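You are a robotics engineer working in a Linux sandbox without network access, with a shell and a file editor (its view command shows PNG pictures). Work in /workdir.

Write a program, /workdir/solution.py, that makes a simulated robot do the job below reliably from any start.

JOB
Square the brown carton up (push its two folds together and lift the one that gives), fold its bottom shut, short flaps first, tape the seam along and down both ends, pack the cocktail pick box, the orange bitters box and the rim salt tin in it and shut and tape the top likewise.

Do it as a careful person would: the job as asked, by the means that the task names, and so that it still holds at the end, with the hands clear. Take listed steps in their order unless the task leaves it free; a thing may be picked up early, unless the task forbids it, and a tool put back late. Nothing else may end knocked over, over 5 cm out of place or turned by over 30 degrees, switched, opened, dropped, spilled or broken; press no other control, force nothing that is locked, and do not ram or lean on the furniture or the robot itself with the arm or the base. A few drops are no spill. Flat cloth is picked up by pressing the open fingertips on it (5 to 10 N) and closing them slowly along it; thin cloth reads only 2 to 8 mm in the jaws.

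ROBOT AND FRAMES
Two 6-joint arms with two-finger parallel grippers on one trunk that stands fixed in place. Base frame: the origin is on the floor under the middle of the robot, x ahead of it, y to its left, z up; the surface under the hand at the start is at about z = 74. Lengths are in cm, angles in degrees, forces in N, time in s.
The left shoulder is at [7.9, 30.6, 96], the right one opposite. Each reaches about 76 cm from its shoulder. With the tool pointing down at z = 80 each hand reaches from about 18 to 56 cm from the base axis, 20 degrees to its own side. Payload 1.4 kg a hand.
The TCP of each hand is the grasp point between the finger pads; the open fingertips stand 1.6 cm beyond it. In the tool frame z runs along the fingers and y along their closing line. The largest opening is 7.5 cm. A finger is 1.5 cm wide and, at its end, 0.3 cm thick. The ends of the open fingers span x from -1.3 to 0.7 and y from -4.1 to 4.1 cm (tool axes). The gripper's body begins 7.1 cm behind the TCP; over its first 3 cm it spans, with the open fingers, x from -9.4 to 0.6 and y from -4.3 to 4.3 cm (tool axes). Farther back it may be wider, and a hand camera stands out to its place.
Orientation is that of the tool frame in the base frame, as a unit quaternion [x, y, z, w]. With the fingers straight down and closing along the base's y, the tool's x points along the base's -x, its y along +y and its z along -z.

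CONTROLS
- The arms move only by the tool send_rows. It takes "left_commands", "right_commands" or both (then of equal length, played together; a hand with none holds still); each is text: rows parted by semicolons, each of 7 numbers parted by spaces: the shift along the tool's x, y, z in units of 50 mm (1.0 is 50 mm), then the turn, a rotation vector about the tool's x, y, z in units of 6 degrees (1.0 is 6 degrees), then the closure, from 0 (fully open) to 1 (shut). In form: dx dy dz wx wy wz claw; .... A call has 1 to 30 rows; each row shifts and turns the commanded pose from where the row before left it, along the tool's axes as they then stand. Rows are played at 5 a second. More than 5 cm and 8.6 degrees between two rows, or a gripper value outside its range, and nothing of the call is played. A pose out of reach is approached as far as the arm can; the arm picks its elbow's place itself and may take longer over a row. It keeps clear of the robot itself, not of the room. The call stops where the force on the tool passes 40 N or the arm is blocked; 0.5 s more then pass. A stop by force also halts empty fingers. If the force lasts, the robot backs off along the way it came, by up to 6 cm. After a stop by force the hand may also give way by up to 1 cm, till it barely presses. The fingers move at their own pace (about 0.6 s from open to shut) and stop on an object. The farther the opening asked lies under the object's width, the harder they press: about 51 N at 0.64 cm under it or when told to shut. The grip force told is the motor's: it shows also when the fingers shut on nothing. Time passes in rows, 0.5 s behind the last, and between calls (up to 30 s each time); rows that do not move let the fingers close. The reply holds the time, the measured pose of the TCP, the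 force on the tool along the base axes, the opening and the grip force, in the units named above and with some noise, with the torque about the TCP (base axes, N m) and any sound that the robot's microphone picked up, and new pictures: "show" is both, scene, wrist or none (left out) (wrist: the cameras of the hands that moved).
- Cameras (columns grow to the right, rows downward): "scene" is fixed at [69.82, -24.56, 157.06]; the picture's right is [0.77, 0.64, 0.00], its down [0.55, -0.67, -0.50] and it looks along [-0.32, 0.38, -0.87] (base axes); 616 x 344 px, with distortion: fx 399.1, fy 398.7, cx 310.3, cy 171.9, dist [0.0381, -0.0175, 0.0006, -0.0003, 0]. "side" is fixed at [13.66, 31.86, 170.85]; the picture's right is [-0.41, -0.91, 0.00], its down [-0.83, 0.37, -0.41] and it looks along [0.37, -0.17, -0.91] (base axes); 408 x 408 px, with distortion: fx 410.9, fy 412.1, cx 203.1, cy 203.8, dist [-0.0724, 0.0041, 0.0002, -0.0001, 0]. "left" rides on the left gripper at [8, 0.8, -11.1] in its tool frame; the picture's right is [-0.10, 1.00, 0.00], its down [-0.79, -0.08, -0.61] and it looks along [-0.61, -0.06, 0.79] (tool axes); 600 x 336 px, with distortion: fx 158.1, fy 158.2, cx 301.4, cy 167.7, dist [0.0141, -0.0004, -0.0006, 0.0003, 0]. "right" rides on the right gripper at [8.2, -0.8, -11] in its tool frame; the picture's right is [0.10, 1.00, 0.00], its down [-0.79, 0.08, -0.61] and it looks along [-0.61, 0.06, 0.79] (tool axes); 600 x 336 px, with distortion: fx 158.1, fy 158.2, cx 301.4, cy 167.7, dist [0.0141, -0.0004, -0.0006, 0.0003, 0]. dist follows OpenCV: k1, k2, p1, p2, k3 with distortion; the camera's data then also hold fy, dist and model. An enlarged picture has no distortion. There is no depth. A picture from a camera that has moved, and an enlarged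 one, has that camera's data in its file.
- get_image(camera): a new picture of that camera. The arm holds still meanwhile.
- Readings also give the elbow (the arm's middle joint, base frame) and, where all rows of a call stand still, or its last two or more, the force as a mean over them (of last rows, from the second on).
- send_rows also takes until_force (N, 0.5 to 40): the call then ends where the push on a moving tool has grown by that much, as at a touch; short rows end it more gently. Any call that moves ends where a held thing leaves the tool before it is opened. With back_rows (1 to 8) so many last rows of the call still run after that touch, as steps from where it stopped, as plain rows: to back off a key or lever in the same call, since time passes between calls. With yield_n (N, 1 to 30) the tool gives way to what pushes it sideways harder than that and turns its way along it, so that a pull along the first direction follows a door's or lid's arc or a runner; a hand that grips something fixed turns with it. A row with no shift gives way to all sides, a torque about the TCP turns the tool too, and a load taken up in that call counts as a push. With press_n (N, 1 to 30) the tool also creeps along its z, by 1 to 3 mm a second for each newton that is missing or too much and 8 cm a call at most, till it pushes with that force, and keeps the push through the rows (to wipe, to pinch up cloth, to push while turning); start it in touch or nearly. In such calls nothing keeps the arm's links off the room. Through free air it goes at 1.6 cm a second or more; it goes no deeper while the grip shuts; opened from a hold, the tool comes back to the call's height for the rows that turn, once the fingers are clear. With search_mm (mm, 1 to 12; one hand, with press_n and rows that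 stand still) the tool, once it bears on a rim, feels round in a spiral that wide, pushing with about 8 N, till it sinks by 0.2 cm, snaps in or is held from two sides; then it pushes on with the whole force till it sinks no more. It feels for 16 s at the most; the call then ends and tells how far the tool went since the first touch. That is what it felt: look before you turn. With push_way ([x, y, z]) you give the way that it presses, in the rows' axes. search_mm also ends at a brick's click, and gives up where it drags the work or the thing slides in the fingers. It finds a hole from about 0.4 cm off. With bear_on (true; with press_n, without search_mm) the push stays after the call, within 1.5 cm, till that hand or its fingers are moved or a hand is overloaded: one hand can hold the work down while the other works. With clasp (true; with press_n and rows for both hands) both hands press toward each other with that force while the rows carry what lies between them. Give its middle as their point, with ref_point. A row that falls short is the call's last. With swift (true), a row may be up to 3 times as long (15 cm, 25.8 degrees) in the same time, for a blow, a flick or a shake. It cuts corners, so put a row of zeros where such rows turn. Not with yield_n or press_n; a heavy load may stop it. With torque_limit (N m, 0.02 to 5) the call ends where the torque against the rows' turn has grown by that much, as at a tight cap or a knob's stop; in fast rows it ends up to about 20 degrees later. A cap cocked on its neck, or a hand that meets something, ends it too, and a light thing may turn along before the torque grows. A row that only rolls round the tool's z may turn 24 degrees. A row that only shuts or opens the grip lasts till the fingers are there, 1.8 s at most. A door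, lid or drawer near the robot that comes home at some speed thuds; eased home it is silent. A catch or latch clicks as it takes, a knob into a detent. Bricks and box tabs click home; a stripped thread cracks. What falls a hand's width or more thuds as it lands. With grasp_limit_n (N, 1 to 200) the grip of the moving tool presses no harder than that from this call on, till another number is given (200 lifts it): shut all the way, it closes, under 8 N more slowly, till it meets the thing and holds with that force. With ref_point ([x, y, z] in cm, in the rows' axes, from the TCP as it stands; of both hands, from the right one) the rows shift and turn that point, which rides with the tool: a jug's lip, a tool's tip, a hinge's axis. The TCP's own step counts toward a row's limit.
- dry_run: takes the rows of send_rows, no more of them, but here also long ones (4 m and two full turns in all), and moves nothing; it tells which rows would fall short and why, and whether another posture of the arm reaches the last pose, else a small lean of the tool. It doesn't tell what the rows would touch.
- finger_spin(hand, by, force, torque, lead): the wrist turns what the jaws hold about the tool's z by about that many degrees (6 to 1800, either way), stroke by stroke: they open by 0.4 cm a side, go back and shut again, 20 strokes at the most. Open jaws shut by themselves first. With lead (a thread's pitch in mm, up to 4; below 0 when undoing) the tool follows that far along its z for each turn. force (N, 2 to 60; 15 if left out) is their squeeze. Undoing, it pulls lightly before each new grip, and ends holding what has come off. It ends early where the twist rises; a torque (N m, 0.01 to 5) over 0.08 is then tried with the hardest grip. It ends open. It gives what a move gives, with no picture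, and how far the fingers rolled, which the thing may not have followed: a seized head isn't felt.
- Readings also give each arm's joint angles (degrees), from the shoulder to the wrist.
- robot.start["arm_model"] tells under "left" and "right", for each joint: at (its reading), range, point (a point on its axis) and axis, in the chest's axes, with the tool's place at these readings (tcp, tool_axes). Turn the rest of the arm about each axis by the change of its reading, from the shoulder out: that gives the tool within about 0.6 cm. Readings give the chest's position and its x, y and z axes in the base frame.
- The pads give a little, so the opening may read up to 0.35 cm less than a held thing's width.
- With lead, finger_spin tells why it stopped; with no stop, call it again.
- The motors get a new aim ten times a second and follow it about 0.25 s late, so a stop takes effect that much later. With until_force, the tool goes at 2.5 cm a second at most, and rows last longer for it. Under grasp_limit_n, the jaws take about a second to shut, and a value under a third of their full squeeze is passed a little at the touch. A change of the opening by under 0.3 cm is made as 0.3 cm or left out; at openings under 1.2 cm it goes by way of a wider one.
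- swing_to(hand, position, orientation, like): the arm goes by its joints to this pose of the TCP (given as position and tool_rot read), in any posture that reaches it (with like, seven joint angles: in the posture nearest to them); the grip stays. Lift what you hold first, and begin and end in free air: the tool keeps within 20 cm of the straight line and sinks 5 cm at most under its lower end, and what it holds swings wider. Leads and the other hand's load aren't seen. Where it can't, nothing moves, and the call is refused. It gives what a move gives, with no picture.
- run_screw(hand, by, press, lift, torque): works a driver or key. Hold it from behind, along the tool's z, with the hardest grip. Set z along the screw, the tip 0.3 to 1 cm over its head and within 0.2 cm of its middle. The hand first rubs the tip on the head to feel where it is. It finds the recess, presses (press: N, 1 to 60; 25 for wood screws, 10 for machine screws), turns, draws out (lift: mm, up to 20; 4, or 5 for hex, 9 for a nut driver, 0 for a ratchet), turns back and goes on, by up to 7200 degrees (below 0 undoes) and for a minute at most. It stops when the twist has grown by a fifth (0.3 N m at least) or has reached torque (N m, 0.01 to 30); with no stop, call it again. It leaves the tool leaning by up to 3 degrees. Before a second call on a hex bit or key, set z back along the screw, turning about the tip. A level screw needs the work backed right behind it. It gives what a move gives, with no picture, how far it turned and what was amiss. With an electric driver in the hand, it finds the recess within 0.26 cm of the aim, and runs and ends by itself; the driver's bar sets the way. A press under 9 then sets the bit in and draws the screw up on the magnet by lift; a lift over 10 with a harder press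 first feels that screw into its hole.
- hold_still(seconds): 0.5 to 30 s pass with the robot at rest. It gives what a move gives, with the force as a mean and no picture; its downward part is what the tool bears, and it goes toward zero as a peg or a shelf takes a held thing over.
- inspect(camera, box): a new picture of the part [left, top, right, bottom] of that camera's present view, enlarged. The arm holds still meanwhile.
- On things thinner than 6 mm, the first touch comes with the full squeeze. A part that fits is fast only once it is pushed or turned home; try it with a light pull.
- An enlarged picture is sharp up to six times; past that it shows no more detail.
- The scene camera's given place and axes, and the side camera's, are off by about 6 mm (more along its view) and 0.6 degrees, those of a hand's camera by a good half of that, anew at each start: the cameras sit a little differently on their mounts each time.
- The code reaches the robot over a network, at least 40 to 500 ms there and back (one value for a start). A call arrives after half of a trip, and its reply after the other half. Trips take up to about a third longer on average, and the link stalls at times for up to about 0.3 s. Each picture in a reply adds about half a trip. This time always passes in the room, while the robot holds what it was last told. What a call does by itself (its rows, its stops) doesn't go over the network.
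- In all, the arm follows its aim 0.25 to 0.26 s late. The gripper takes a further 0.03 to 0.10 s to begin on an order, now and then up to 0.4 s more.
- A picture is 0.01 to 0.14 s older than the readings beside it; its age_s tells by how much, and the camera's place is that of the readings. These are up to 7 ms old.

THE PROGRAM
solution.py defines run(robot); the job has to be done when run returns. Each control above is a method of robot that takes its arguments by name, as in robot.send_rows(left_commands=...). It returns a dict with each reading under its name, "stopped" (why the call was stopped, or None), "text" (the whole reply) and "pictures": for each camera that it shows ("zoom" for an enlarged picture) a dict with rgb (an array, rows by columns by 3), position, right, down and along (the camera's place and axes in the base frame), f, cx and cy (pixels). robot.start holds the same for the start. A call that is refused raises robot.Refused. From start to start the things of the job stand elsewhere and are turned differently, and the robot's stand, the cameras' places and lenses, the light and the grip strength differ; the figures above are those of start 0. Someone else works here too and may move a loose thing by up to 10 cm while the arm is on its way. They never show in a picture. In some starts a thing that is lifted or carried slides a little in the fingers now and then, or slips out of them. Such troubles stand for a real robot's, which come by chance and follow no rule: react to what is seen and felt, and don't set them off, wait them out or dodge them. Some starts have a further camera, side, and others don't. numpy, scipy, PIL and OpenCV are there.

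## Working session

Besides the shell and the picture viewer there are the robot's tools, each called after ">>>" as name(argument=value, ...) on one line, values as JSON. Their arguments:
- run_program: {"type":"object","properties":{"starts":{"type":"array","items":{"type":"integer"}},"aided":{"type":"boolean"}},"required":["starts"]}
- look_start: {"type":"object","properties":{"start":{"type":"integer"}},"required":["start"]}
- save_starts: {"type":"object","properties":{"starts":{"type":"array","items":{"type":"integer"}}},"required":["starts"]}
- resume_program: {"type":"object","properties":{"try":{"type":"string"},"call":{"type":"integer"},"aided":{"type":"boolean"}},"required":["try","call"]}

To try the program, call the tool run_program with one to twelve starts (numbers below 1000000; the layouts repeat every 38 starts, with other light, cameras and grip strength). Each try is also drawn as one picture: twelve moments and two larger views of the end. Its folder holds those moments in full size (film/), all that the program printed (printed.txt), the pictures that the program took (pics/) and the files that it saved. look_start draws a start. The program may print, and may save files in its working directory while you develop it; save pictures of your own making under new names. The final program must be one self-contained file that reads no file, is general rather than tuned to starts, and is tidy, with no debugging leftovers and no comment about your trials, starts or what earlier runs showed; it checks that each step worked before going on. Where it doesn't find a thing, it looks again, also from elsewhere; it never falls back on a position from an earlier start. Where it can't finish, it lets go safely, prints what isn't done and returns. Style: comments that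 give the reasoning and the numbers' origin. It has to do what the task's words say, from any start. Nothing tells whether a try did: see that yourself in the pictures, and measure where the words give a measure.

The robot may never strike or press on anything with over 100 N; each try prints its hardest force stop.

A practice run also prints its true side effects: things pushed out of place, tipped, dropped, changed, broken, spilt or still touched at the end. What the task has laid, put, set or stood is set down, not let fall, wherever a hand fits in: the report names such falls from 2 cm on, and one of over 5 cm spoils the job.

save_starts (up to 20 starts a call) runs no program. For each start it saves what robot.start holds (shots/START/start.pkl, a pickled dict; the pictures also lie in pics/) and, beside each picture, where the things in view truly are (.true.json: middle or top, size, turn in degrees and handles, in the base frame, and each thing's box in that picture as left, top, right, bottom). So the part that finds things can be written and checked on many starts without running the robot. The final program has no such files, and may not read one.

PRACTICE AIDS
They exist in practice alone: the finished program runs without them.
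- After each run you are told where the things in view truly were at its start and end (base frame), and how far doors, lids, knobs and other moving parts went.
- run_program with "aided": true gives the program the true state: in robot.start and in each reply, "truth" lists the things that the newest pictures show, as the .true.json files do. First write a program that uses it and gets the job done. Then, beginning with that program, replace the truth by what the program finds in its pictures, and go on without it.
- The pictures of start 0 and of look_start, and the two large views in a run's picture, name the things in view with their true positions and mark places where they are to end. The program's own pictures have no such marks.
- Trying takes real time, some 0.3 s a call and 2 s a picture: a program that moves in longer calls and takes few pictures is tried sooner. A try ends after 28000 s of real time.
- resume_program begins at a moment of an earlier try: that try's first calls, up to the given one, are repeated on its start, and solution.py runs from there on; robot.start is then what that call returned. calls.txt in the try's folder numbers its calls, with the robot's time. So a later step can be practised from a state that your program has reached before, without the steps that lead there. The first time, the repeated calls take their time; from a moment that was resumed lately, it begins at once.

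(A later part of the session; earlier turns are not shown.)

```bash
cd /workdir/src; cat j_square.py k_fold.py; cat ../dev/head.txt ../dev/final.py
```

```text
# ---------------------------------------------------------------- squaring up
# These strokes are laid out on the table under the carton's lower long wall, with y along the
# flat carton. Its left fold lies on the table; the right one stands 0.6 cm off it, and gives.

RIGHT_CREASE = vec(0, -10.5, THICK)
BLUNT, STOP = 48, 135  # from which opening on a fold is too blunt to wedge in open jaws, and how far the carton opens
FEELING, SETTING, RELEASE = 1, 7, 4  # the step that feels the table, the steps that set the tips in the folds, and those of letting go
TIP_CORNERS = np.array([(x, y, 0) for x in (-.6, .6) for y in (-.3, .3)])
SIDE = {LEFT: 1, RIGHT: -1}
# Where the flaps' edges pass as the carton opens.
SWEEP = np.concatenate([edge_points(carton_model(opening)[4:])[::2] - ahead_of_middle(opening) for opening in (20, 35, 60, 90)])
LEADING = {hand: TIP + (.6, -.3 * SIDE[hand], 0) for hand in HANDS}


def in_the_fold(hand, y, z, yaw, pitch, lean, roll=0):
    """The tool with a corner of its tip in the middle of a fold."""
    side = SIDE[hand]
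    return shift(0, y, z) @ ry(pitch) @ rz(side * yaw) @ rx(-side * lean) @ DOWN @ rz(-side * roll) @ pose(-LEADING[hand])


def folds_at(opening):
    """Where the folds are, as (y, z). Past square, the carton rocks up on its right crease."""
    left = RIGHT_CREASE + at(rx(max(opening - 90, 0)), 21 * EY)
    right = RIGHT_CREASE + at(rx(-min(opening, 90)), -15 * EY)
    return left[1:], right[1:]


def pointed_turns(hand):
    """The turns in which one corner of the tip leads, and the others leave room for the groove of the fold as it turns."""
    turns = np.array(choices(range(-30, 61, 15), range(-75, 31, 15), (28, 36, 45, 55), range(-30, 61, 15)))
    _, y, z = at(in_the_fold(hand, 0, 0, *turns), TIP + TIP_CORNERS).T
    behind, ridges = SIDE[hand] * y, at(in_the_fold(hand, 0, 0, *turns), RIDGES)
    pointed = (np.sort(behind, 0)[1] > .15) & (angle(SIDE[hand] * ridges[..., 1], ridges[..., 2]).min(1) > 16)
    return turns[:, pointed & (z.min(0) > -.4) & ((z + {LEFT: 1.2, RIGHT: .7}[hand] * behind).min(0) > -.01)]


def forked_turns():
    """The turns in which the right hand's open fingers are one above the other, the upper one a little ahead."""
    turns = np.array(choices((-15, 10, 30, 50), range(-45, 16, 15), (48, 58, 68), (-25, 0, 25, 50)))
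    x, y, z = in_the_fold(RIGHT, 0, 0, *turns)[:, :3, 1].T
    return turns[:, (np.abs(x) < .45) & (np.abs(angle(y, z) - 28) < 12)]


def stages(start):
    return [opening for opening in (10, 20, 35, 50, 70, 90, 105, 120, STOP) if opening > start + 3]


@functools.cache
def squeeze(hand, start, higher):
    """Push on the folds, lift the right one, and follow the folds as they near each other.

    The flat walls are only 0.3 cm out of line, so it gives only to a hard push just between its two
    layers. The right tip is set so much higher than its fold should be. Once that has given, it is lifted ahead
    of its arc, so that the carton hangs between the tips and both push straight into their grooves.
    Heights up to 0 count from touching the table. A blunt right fold is taken by the open jaws.
    The creases spring back by a third, so the carton is pressed to its stop.
    """
    forked, openings = start >= BLUNT, SETTING * [start] + stages(start) + [120, 105, 90, 90]
    lefts, rights = np.array([folds_at(opening) for opening in openings]).transpose(1, 0, 2)
    pushes = np.interp(openings, (10, 20, 35, 120, STOP), (np.interp(start, (3, 8), (24, 13)), 10, 6, 5, 10))
    pushes[:SETTING - 1], pushes[-RELEASE:] = (0, 0, 0, 0, 0, 1), 0
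    lefts[-1], rights[-1] = (13.5, 3), (-14, 17.5)
    lefts[:SETTING] = [(11.7, 3), (11.7, -1.1), (11.7, .9), (11.1, .9)] + 3 * [(11, 0)]
    if forked:
        rights += [(np.interp(opening, (50, 70, 90), (1.8, .9, .3)), -.6) for opening in openings]
        rights[:5] += np.outer((5, 5, 5, 3, 1.5), (-cos(start / 2), sin(start / 2)))
    else:
        rights[:, 1] += np.interp(openings, (start + 8, start + 18, 70, 90), (0, 1, 1.2, 0))
        rights[:SETTING] = [(-26.7, 3), (-26.7, -1.1)] + [rights[0] + (y, higher) for y in (-1.2, -.8, -.5, 1, .5)]
    turns = forked_turns() if forked and hand == RIGHT else pointed_turns(hand)
    floor = -at(in_the_fold(hand, 0, 0, *turns), TIP + TIP_CORNERS)[..., 2].min(1)
    table, tools, scenes, forces = pose(ahead_of_middle(start)) @ inv(LYING), [], [], []
    for opening, push, *tips in zip(openings, pushes, lefts, rights):
        mine, other = tips[::SIDE[hand]]
        z = mine[1] + floor if mine[1] <= 0 else np.maximum(mine[1], floor + .15)  # a tip that is pushed along the table jams
        tools.append(table @ in_the_fold(hand, mine[0], z, *turns))
        rocked = pose(RIGHT_CREASE) @ rx(max(opening - 90, 0)) @ pose(-RIGHT_CREASE)
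        scenes.append(moved(table @ rocked @ LYING @ pose(-ahead_of_middle(opening)), carton_model(opening)))
        bearing = .2 * (mine[1] <= 0) * EZ  # on the table, lest the tip ride up
        forces.append(push * (vec(0, *unit(other - mine)) - bearing) @ LYING[:3, :3])
    return Stroke(table_of(tools), scenes, 2.6 * (forked and hand == RIGHT), forces, LEADING[hand], 4 + 2 * forked,
                  turns[1] / 300 - turns[3] / 300 - np.abs(turns[2] - 45) / 100)


def feel_table(bench, plans):
    """Correct the plans by the height at which their fingertips seem to be when they touch the table."""
    probes = aloft = [copy.copy(plan) for plan in plans]
    for rise in [1.7] + 7 * [-.21]:
        for probe in aloft:
            probe.frames = shift(0, 0, rise) @ probe.frames
        if aloft:
            bench.play(probes, [FEELING], speed=4)
        aloft = [probe for probe in aloft if bench.rig.force(probe.hand)[2] < 7]  # the joints' friction shows as up to 4 N
    for plan in plans:
        error = lowest(bench.rig.tool(plan.hand), TIP + TIP_CORNERS) + bench.rig.force(plan.hand)[2] / 200 - TABLE  # the links give
        note('felt', plan.hand, error, bench.rig.reply[plan.hand + '_ft_force'])
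        if abs(error) > .9:
            raise Blocked("a fingertip does not meet the table where it should")
        plan.frames = shift(0, 0, error) @ plan.frames


@functools.cache
def drag(hand, opening):
    """The pads at the fingers' ends press the carton flat, and take it along."""
    turn, clear = any_way([13]), 3.5 + 15 * sin(opening)
    way, x, y = choices(range(len(turn)), (-9, -4, 0, 4, 9), (6, 13))
    heights = np.array([clear] + 8 * [.9] + [clear])
    return Stroke(table_of([inv(LYING) @ tips_at(x, SIDE[hand] * y, z, turn[way.astype(int)]) for z in heights]),
                  len(heights) * [carton_model(2)], forces=np.outer(-7 * (heights < 2), LYING[2, :3]), liking=(y - np.abs(x)) / 60)


def gape(bench):
    """The carton's opening, for planning. It comes pressed flat to 2 degrees."""
    return 2 if bench.folds["opening"] < 4 else min(bench.folds["opening"], 90)


def squeezing(bench, frame, higher=0.):
    room = gaps(at(opened(bench, frame, 90), SWEEP), bench.solids(CARTON) + bench.walls + TRUNK).min()
    if room < 0:
        return -1, ()
    merit, plans = both_plans(bench, [squeeze(hand, gape(bench), higher) for hand in HANDS], frame)
    return min(merit, .3 + room / 1.5), plans


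def dragging(bench, start, goal):
    way = between(start, goal, 7)
    if carton_room(bench, way).min() < min(.9, carton_room(bench, start), carton_room(bench, goal)) - .1:
        return -1, ()
    return both_plans(bench, [drag(hand, gape(bench)) for hand in HANDS], np.concatenate([[start, start], way, [goal]]))


def nudging(bench, model, goal):
    """The plans in which both hands press on the gift board beside the goods, and slide it to the goal."""
    t, turn, heights = bench.poses[GIFT_BOARD], any_way([15]), vec(6, *8 * [.35], 6)
    way, x, y = choices(range(len(turn)), (-6.5, 0, 6.5), (4.5, 12.5))
    y, turn = y * np.sign(t[1, 1]), turn[way.astype(int)]
    strokes = [Stroke(table_of([tips_at(x, SIDE[hand] * y, BOARD / 2 + z, turn) for z in heights]), len(heights) * [model],
                      forces=np.outer(heights < 1, -9 * EZ), liking=np.abs(y) / 30) for hand in HANDS]
    return both_plans(bench, strokes, np.concatenate([[t, t], between(t, goal, 5), 3 * [goal]]), GIFTS)[1]


def nudge_gift_board(bench):
    """Shift the board by 3 to 4 cm away from the carton, and turn it across the table. Up to 5 cm counts as in its place.

    If one hand slips, the board goes farther than meant. So each pass takes it only half of the way that is left.
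    """
    home = bench.homes[GIFT_BOARD] = bench.poses[GIFT_BOARD]
    model = [part for name in GIFTS for part in moved(inv(home) @ bench.poses[name], MODELS[name])]
    along = bench.off_table[0][1][:3, 1]
    x, y, _ = 4 * along * np.sign(along @ (place(home) - place(bench.poses[CARTON])))
    goal = slid(home, (x, y, np.clip(wrap(2 * (angle(y, x) - heading(home))) / 2, -16, 16)))
    for _ in range(6):
        t = bench.poses[GIFT_BOARD]
        if norm(place(t) - place(home)) > 3.1 or not (plans := nudging(bench, model, between(t, goal, 2)[0])):
            return
        bench.ready(*plans)
        with bench.attempt(plans):
            bench.play(plans, STEPS[:2], speed=4)
            bench.follow(plans, STEPS[2:-2])
            bench.play(plans, STEPS[-2:])
        bench.draw_back()
        found, _ = find(model, pictures(bench), place(goal), 5, heading(between(t, goal, 4)), bench.solids(*GIFTS))
        note('board', place(found) - place(home), heading(found) - heading(home), terr(GIFT_BOARD, found))
        bench.poses.update({name: found @ inv(t) @ bench.poses[name] for name in GIFTS})


def slide_clear(bench):
    """Slide the carton to where both hands can get at its folds, if they cannot here."""
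    for _ in range(4):
        frame = bench.poses[CARTON]
        if (merit := squeezing(bench, frame)[0]) > FAIR:
            return
        judges = [lambda goal: squeezing(bench, goal)[0], lambda goal: dragging(bench, frame, goal)[0] + .2]
        goal, better = best_spot(bench, judges, np.arange(-50, 51, 10), .85, .2)
        note('slide', merit, better, place(frame), goal is not None and (place(goal), wrap(heading(goal, 1) - heading(frame, 1))))
        if max(merit, better) < .75 and GIFT_BOARD not in bench.homes:
            nudge_gift_board(bench)
            continue
        if goal is None or better < merit + .15:
            return
        plans = begin(bench, lambda start: dragging(bench, start, goal), "slide it")
        with bench.attempt(plans):
            bench.play(plans, STEPS[:2], speed=4)
            bench.follow(plans, STEPS[2:-1])
            bench.play(plans, STEPS[-2:])
        set_carton(bench, plans[0].frames[-1])
        look(bench, skew=bench.folds["opening"] / 2, alternatives=[dict(frame=frame)])


def has_opened(bench, opening):
    """Tell whether the carton is seen to be about that far open between the tips."""
    def model(x):
        return moved(opened(bench, bench.poses[CARTON], opening + x[6]) @ nudge(x), carton_model(opening + x[6]))

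    x, share, _ = fit(model, (1, 2, 2, 5, 4, 4, 8), pictures(bench), bench.solids(CARTON), (2.5, 1.5, .8, .4, .3))
    note('opened', opening, share, x, ctruth())
    return share > .4 and norm(x[3:] - (0, 0, 0, 5)) < 10  # the tips press it 5 degrees beyond their aim


def open_out(bench, higher, seconds):
    """One try at squeezing the lying carton open. If it rises as one plate or a tip slips off, it is lowered again."""
    halts = [(step, opening) for step, opening in enumerate(stages(gape(bench)), SETTING) if opening in (35, 70, STOP)]
    plans = begin(bench, lambda frame: squeezing(bench, frame, higher), "square it up", skew=.01)
    with bench.attempt(plans):
        feel_table(bench, [plan for plan in plans if not plan.stroke.widths.any()])
        for (done, _), (step, opening) in itertools.pairwise([(FEELING, 0)] + halts):
            bench.play(plans, STEPS[done + 1:step + 1], speed=4.5)
            if opening < STOP and not has_opened(bench, opening):
                bench.play(plans, [*range(step, FEELING, -1), 0], speed=4)
                break
        else:
            bench.rig.robot.hold_still(seconds=seconds)  # the creases set with time
            note(ctruth())
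            bench.play(plans, STEPS[-RELEASE:], speed=7)
    look(bench, skew=10, alternatives=shears(bench))


def square_up(bench):
    seconds = 3
    for higher in (.15, .3, 0, .15, -.15):
        if bench.folds["opening"] < 50 or not squeezing(bench, bench.poses[CARTON])[1]:  # sliding presses it flat again
            slide_clear(bench)
        open_out(bench, higher, seconds)
        if bench.folds["opening"] > 80:
            return
        if bench.folds["opening"] > 65:
            seconds = min(3 * seconds, 30)
    raise Trouble("the carton does not open")


# ---------------------------------------------------------------- folding
# These strokes are laid out at a flap's hinge, with x pointing into the carton and z up.

# The shut fingers are a pyramid. These are its edges, from the tip.
RIDGES = np.array([(x, y, -3.9) for x in (0, -4.4) for y in (-1.4, 1.4)])
CREASE = (35, 22, 35, 22)  # N cm that hold a flap shut
OVERLAP = 2.2  # how far from a flap's edge it is touched
LEVEL, CREASED, DUCKED = 93, 156, 112  # how far a long flap is folded, a short one, and one that is held down under a long one
TRUING = 80  # folded this far, a short flap has pushed a skewed carton nearly square
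LETTING_GO = 3  # the number of steps in which a fold ends


def hinge_frame(flap, opening=90):
    return wall_frame(flap, opening) @ shift(0, 0, HINGE[flap])


def folded(folds, flap, fold):
    return [fold if i == flap else other for i, other in enumerate(folds)]


def springs_to(depth):
    """Where a flap comes to rest after it has been held at that angle for some seconds."""
    return .6 * depth


def leaning(turn):
    """How far the fingers' foremost ridge leans toward +x."""
    ridges = at(turn, RIDGES)
    return angle(ridges[..., 0], ridges[..., 2]).max(-1)


def folding(flap, depth, opening, upper, lower, places=(-3, 0, 3)):
    """The strokes that fold a flap down to depth degrees: one for the flap, one that backs the opposite wall.

    The finger leans over a long flap's edge, for a level push would tip the carton over the other hand.
    Far past level, the jaws straddle the wall and nip the flap against it.
    """
    start, rest, straddle = min(upper[flap], 0), springs_to(depth), depth > 135 or depth == TRUING
    folds = [start, start, *np.linspace(start, depth, int((depth - start) / 13) + 2), max(rest, 80), rest, rest]
    if straddle:
        lean, last, pitch, flip, y = choices((-25, 0, 25, 45), (-8, 0, 8), range(-48, 49, 12), (90, 270), (-4.5, -2, 0, 2, 4.5))
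        upright = rx(pitch) @ rz(flip) @ DOWN
    else:
        upright = any_way((8, 22, 36, 50, 65))
        way, lean, y = choices(range(len(upright)), (-25, 0, 25), places)
        upright, last = upright[way.astype(int)], 0
    hinge, opposite, tools, widths, forces = hinge_frame(flap, opening), hinge_frame(flap - 2, opening), [], [], []
    for step, fold in enumerate(folds):
        pushing, off = 1 < step < len(folds) - LETTING_GO, 2.2 * (step in (0, 1, len(folds) - 1))
        share = np.interp(fold, (20, 80), (0, 1)) if step < len(folds) - LETTING_GO else 1
        turn = ry(share * last + (1 - share) * lean) @ upright
        # A ridge that leans over the flap meets its edge before the tip meets its face.
        slope = 90 - np.clip(leaning(turn), fold, max(fold, 80))
        x, _, z = at(ry(fold), (-.3, 0, FLAP)) + at(ry(max(fold, 30)), -off * EX)
        widths.append(straddle * np.interp(fold, (100, 130, 165), (6.6, 4.4, 1.3)))
        overlap = np.interp(fold, (100, 155), (OVERLAP, 4))
        x, z = x - overlap * cos(slope), z - overlap * sin(slope)
        inner = np.sign(turn[:, 0, 1]) * widths[-1] / 2
        tools.append(hinge @ tips_at(x, y, z, turn) @ shift(0, -inner, 0))
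        forces.append(pushing * CREASE[flap] * min(.2 + (fold - start) / 70, 1) / (FLAP - overlap) * at(ry(fold), EX))
    scenes = [carton_model(opening, folded(upper, flap, fold), lower) for fold in folds]
    amiss = (leaning(ry(lean) @ upright) - 44) * (not straddle)
    over = (amiss < 11) & (amiss > (-11 if lower == OPEN else -21))  # on its open flaps, it tips sooner
    push = Stroke(table_of(tools)[over], scenes, widths, forces @ hinge[:3, :3].T, touching=6, lines=(y - np.median(y))[over],
                  liking=(-np.abs(y) / 40 - np.abs(last) / 80 - np.abs(lean) / 400 - np.abs(amiss) / 150)[over])
    (turns, liking), offs = gripping_turns(), [2.5] + (len(folds) - 2) * [.5] + [2.5]
    way, y = choices(range(len(turns)), np.unique(y))
    back = Stroke(table_of([opposite @ tips_at(-off, -y, -1.7, turns[way.astype(int)]) for off in offs]), scenes, lines=y,
                  liking=liking[way.astype(int)], forces=np.outer(np.maximum(np.array(forces)[:, 0], 0), opposite[:3, 0]))
    return push, back


def ducking(flap, y, back):
    """Back the wall opposite a long flap with one finger, while the other holds down the short flap at y."""
    pitch, lean, yaw, flip = choices(range(20, 71, 7), (-20, -10, 0, 10), (-20, -10, 0, 10, 20), (90, 270))
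    turn = ry(lean) @ rz(yaw) @ rx(np.sign(y) * pitch) @ rz(flip) @ DOWN
    steep = leaning(rz(np.sign(y) * 90) @ turn) < 71  # or the finger would come to rest on the short flap's hinge
    stages = np.array([0, 1] + (len(back.scenes) - 4) * [2] + [1, 0])  # straight down at last, or the carton is dragged along
    low = HINGE[1] - HINGE[0] + at(ry(DUCKED), (-.3, 0, 10.7 - abs(y)))[2]
    tools = [hinge_frame(flap - 2) @ tips_at(*tip, turn) @ shift(0, -2 * np.sign(turn[:, 0, 1]), 0)
             for tip in ((2, -1.7 * y, 3.5), (2.4, -y, 2), (3.2, -y, low))]
    return Stroke(table_of(tools)[steep][:, stages], back.scenes, 4., back.forces - np.outer(stages == 2, 6 * EZ),
                  touching=7, slack=.3, liking=(-np.abs(lean) / 60 - np.abs(yaw) / 100)[steep])


def pinning(flap, scenes):
    """Press a long flap shut, and with it the short ones. The carton is then held by its friction on the table."""
    turn = any_way((8, 22, 36, 50))
    turn = turn[leaning(turn) < 36]
    folds = np.array([28, 65] + (len(scenes) - 4) * [90] + [65, 28])
    return Stroke(table_of([hinge_frame(flap) @ tips_at(*at(ry(fold), (-.5, 0, 4)), turn) for fold in folds]), scenes,
                  forces=np.outer(np.interp(folds, (55, 90), (0, 13)), -EZ), touching=4)


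def either_way(bench, strokes, frame):
    """The merit of the best plans for two strokes, whichever hand takes which, and those plans."""
    return max([both_plans(bench, strokes[::way], frame) for way in (1, -1)], key=liked)


def fold_planner(bench, flap, depth):
    """Over the tall goods, short flap 3 cannot be creased far enough to stay down by itself."""
    if flap % 2 or not bench.packed:
        push, back = folding(flap, depth, **bench.folds)
    elif is_down(bench, flap - 2, LEVEL):
        push, back = folding(flap, depth, **bench.folds, places=[0])
        back = pinning(flap - 2, back.scenes)
    else:
        y = 7.2 * (1 - flap)
        push, back = folding(flap, depth, 90, folded(bench.folds["upper"], 3, DUCKED), SHUT, [.9 * y])
        back = ducking(flap, y, back)
    return lambda frame: either_way(bench, (push, back), frame)


def is_down(bench, flap, depth):
    return bench.folds["upper"][flap] > min(springs_to(depth) - 14, 50)  # lower down, its angle hardly shows


def fold_down(bench, flap, wanted):
    """Fold a flap, and tell whether it has stayed down as far as wanted.

    The first flap trues a skewed carton up. That spreads the long flaps, and shifts the wall that the jaws would nip.
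    """
    depth = TRUING if flap % 2 and abs(bench.folds["opening"] - 90) > 17 else wanted
    plans = begin(bench, position(bench, lambda bench: fold_planner(bench, flap, depth)), "fold it")
    doubt = .1
    with bench.attempt(plans):
        bench.play(plans, STEPS[:2])
        lag = bench.follow(plans, STEPS[2:-LETTING_GO])
        bench.rig.robot.hold_still(seconds=7)  # the crease sets with time
        note(ctruth())
        doubt = -.05 if lag < 2.2 else doubt  # a finger that was held back may have slipped off
        bench.play(plans, STEPS[-LETTING_GO:])
    upper = bench.folds["upper"]
    kept = upper if flap % 2 else np.maximum(upper, (0, 88, 0, 88))  # a long flap keeps the short ones down
    set_carton(bench, upper=folded(upper, flap, 3))
    done = dict(opening=np.clip(bench.folds["opening"], 83, 97), upper=folded(kept, flap, springs_to(depth)), doubt=doubt)
    look(bench, [flap, 0, 2] if depth == TRUING else [flap], 6, [done, dict(upper=folded(upper, flap, 25), doubt=0)])
    return upright(bench) and depth == wanted and is_down(bench, flap, depth)


def fold_pair(bench, depths):
    """Fold two opposite flaps to their depths, the handier one first."""
    tight = 2 * (bench.folds["opening"] < 90)  # the long flap toward which short flap 1 is skewed
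    flaps = sorted(depths, key=lambda flap: (flap == tight) / 2 - fold_planner(bench, flap, depths[flap])(bench.poses[CARTON])[0])
    return all(fold_down(bench, flap, depths[flap]) for flap in flaps)


def fold_shut(bench):
    """The long flaps jam on short ones that stand up at all, so these are creased as far as the goods allow."""
    for _ in range(6):
        stand_up(bench)
        short, upper = {1: 150, 3: 116} if bench.packed else {1: CREASED, 3: CREASED}, bench.folds["upper"]
        covered = max(upper[::2]) > 12 and all(is_down(bench, *fold) for fold in short.items())
        if covered or fold_pair(bench, short):
            if fold_pair(bench, {flap: LEVEL for flap in (0, 2) if not is_down(bench, flap, LEVEL)}):
                return
    raise Trouble("a flap does not stay folded")


def turn_over(bench):
    if bench.folds["lower"] == OPEN:
        set_carton(bench, bench.poses[CARTON] @ ry(180), opening=180 - bench.folds["opening"], upper=OPEN, lower=SHUT)
    stand_up(bench)
"""Square a flat carton up, fold and tape its bottom, pack three things in it, and fold and tape its top.

Things are found by fitting the edges of solid models to the pictures. The same pictures tell how the arms and
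cameras truly sit, which differs from their readings by some degrees. Each piece of handwork is a Stroke: a family of
tool paths in the frame of the thing worked on, of which the one with the most room and the best posture is played.
After each piece the program looks again, and the next piece starts from what it has seen.

Sizes of the things are those of the job's carton, goods and tape gun. Forces and clearances are explained where they stand.
"""
import glob,re,ast
s=open('/workdir/dev/head.txt').read()+''.join(open(f).read() for f in sorted(glob.glob('/workdir/src/*.py')))
s=''.join(l for l in s.splitlines(True) if not re.match(r'\s*note\(',l))
t=ast.parse(s)
L=s.splitlines(True)
for f in ast.walk(t):
    if isinstance(f,ast.FunctionDef):
        loads={n.id for n in ast.walk(f) if isinstance(n,ast.Name) and isinstance(n.ctx,ast.Load)}
        for n in ast.walk(f):
            if isinstance(n,ast.ExceptHandler) and n.name and n.name not in loads:
                L[n.lineno-1]=L[n.lineno-1].replace(' as '+n.name,''); print('fixed',L[n.lineno-1].strip())
            if isinstance(n,ast.Name) and isinstance(n.ctx,ast.Store) and n.id not in loads and n.id!='_':
                l=L[n.lineno-1]; L[n.lineno-1]=l[:n.col_offset]+'_'+l[n.end_col_offset:]; print('unused',f.name,n.id,'->',L[n.lineno-1].strip())
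s=''.join(L); t=ast.parse(s)
names=[n.id for n in ast.walk(t) if isinstance(n,ast.Name) and isinstance(n.ctx,ast.Load)]+[n.attr for n in ast.walk(t) if isinstance(n,ast.Attribute) and isinstance(n.ctx,ast.Load)]
for n in ast.walk(t):
    if isinstance(n,(ast.FunctionDef,ast.ClassDef)) and n.name not in names and not n.name.startswith('__'): print('never used',n.name)
for n in t.body:
    if isinstance(n,ast.Assign):
        for m in ast.walk(n):
            if isinstance(m,ast.Name) and isinstance(m.ctx,ast.Store) and m.id not in names: print('never used',m.id)
import builtins,symtable
top=symtable.symtable(s,'s','exec'); defined={x.get_name() for x in top.get_symbols() if x.is_assigned() or x.is_imported() or x.is_namespace()}
def walk(tb):
    for x in tb.get_symbols():
        if x.is_global() and x.is_referenced() and x.get_name() not in defined and not hasattr(builtins,x.get_name()): print('UNDEFINED',tb.get_name(),x.get_name())
    for c in tb.get_children(): walk(c)
walk(top)
print(len(L),'lines; longer than 140:',sum(len(l)>141 for l in L),'max',max(map(len,L)))
open('/workdir/solution.py','w').write(s)
```

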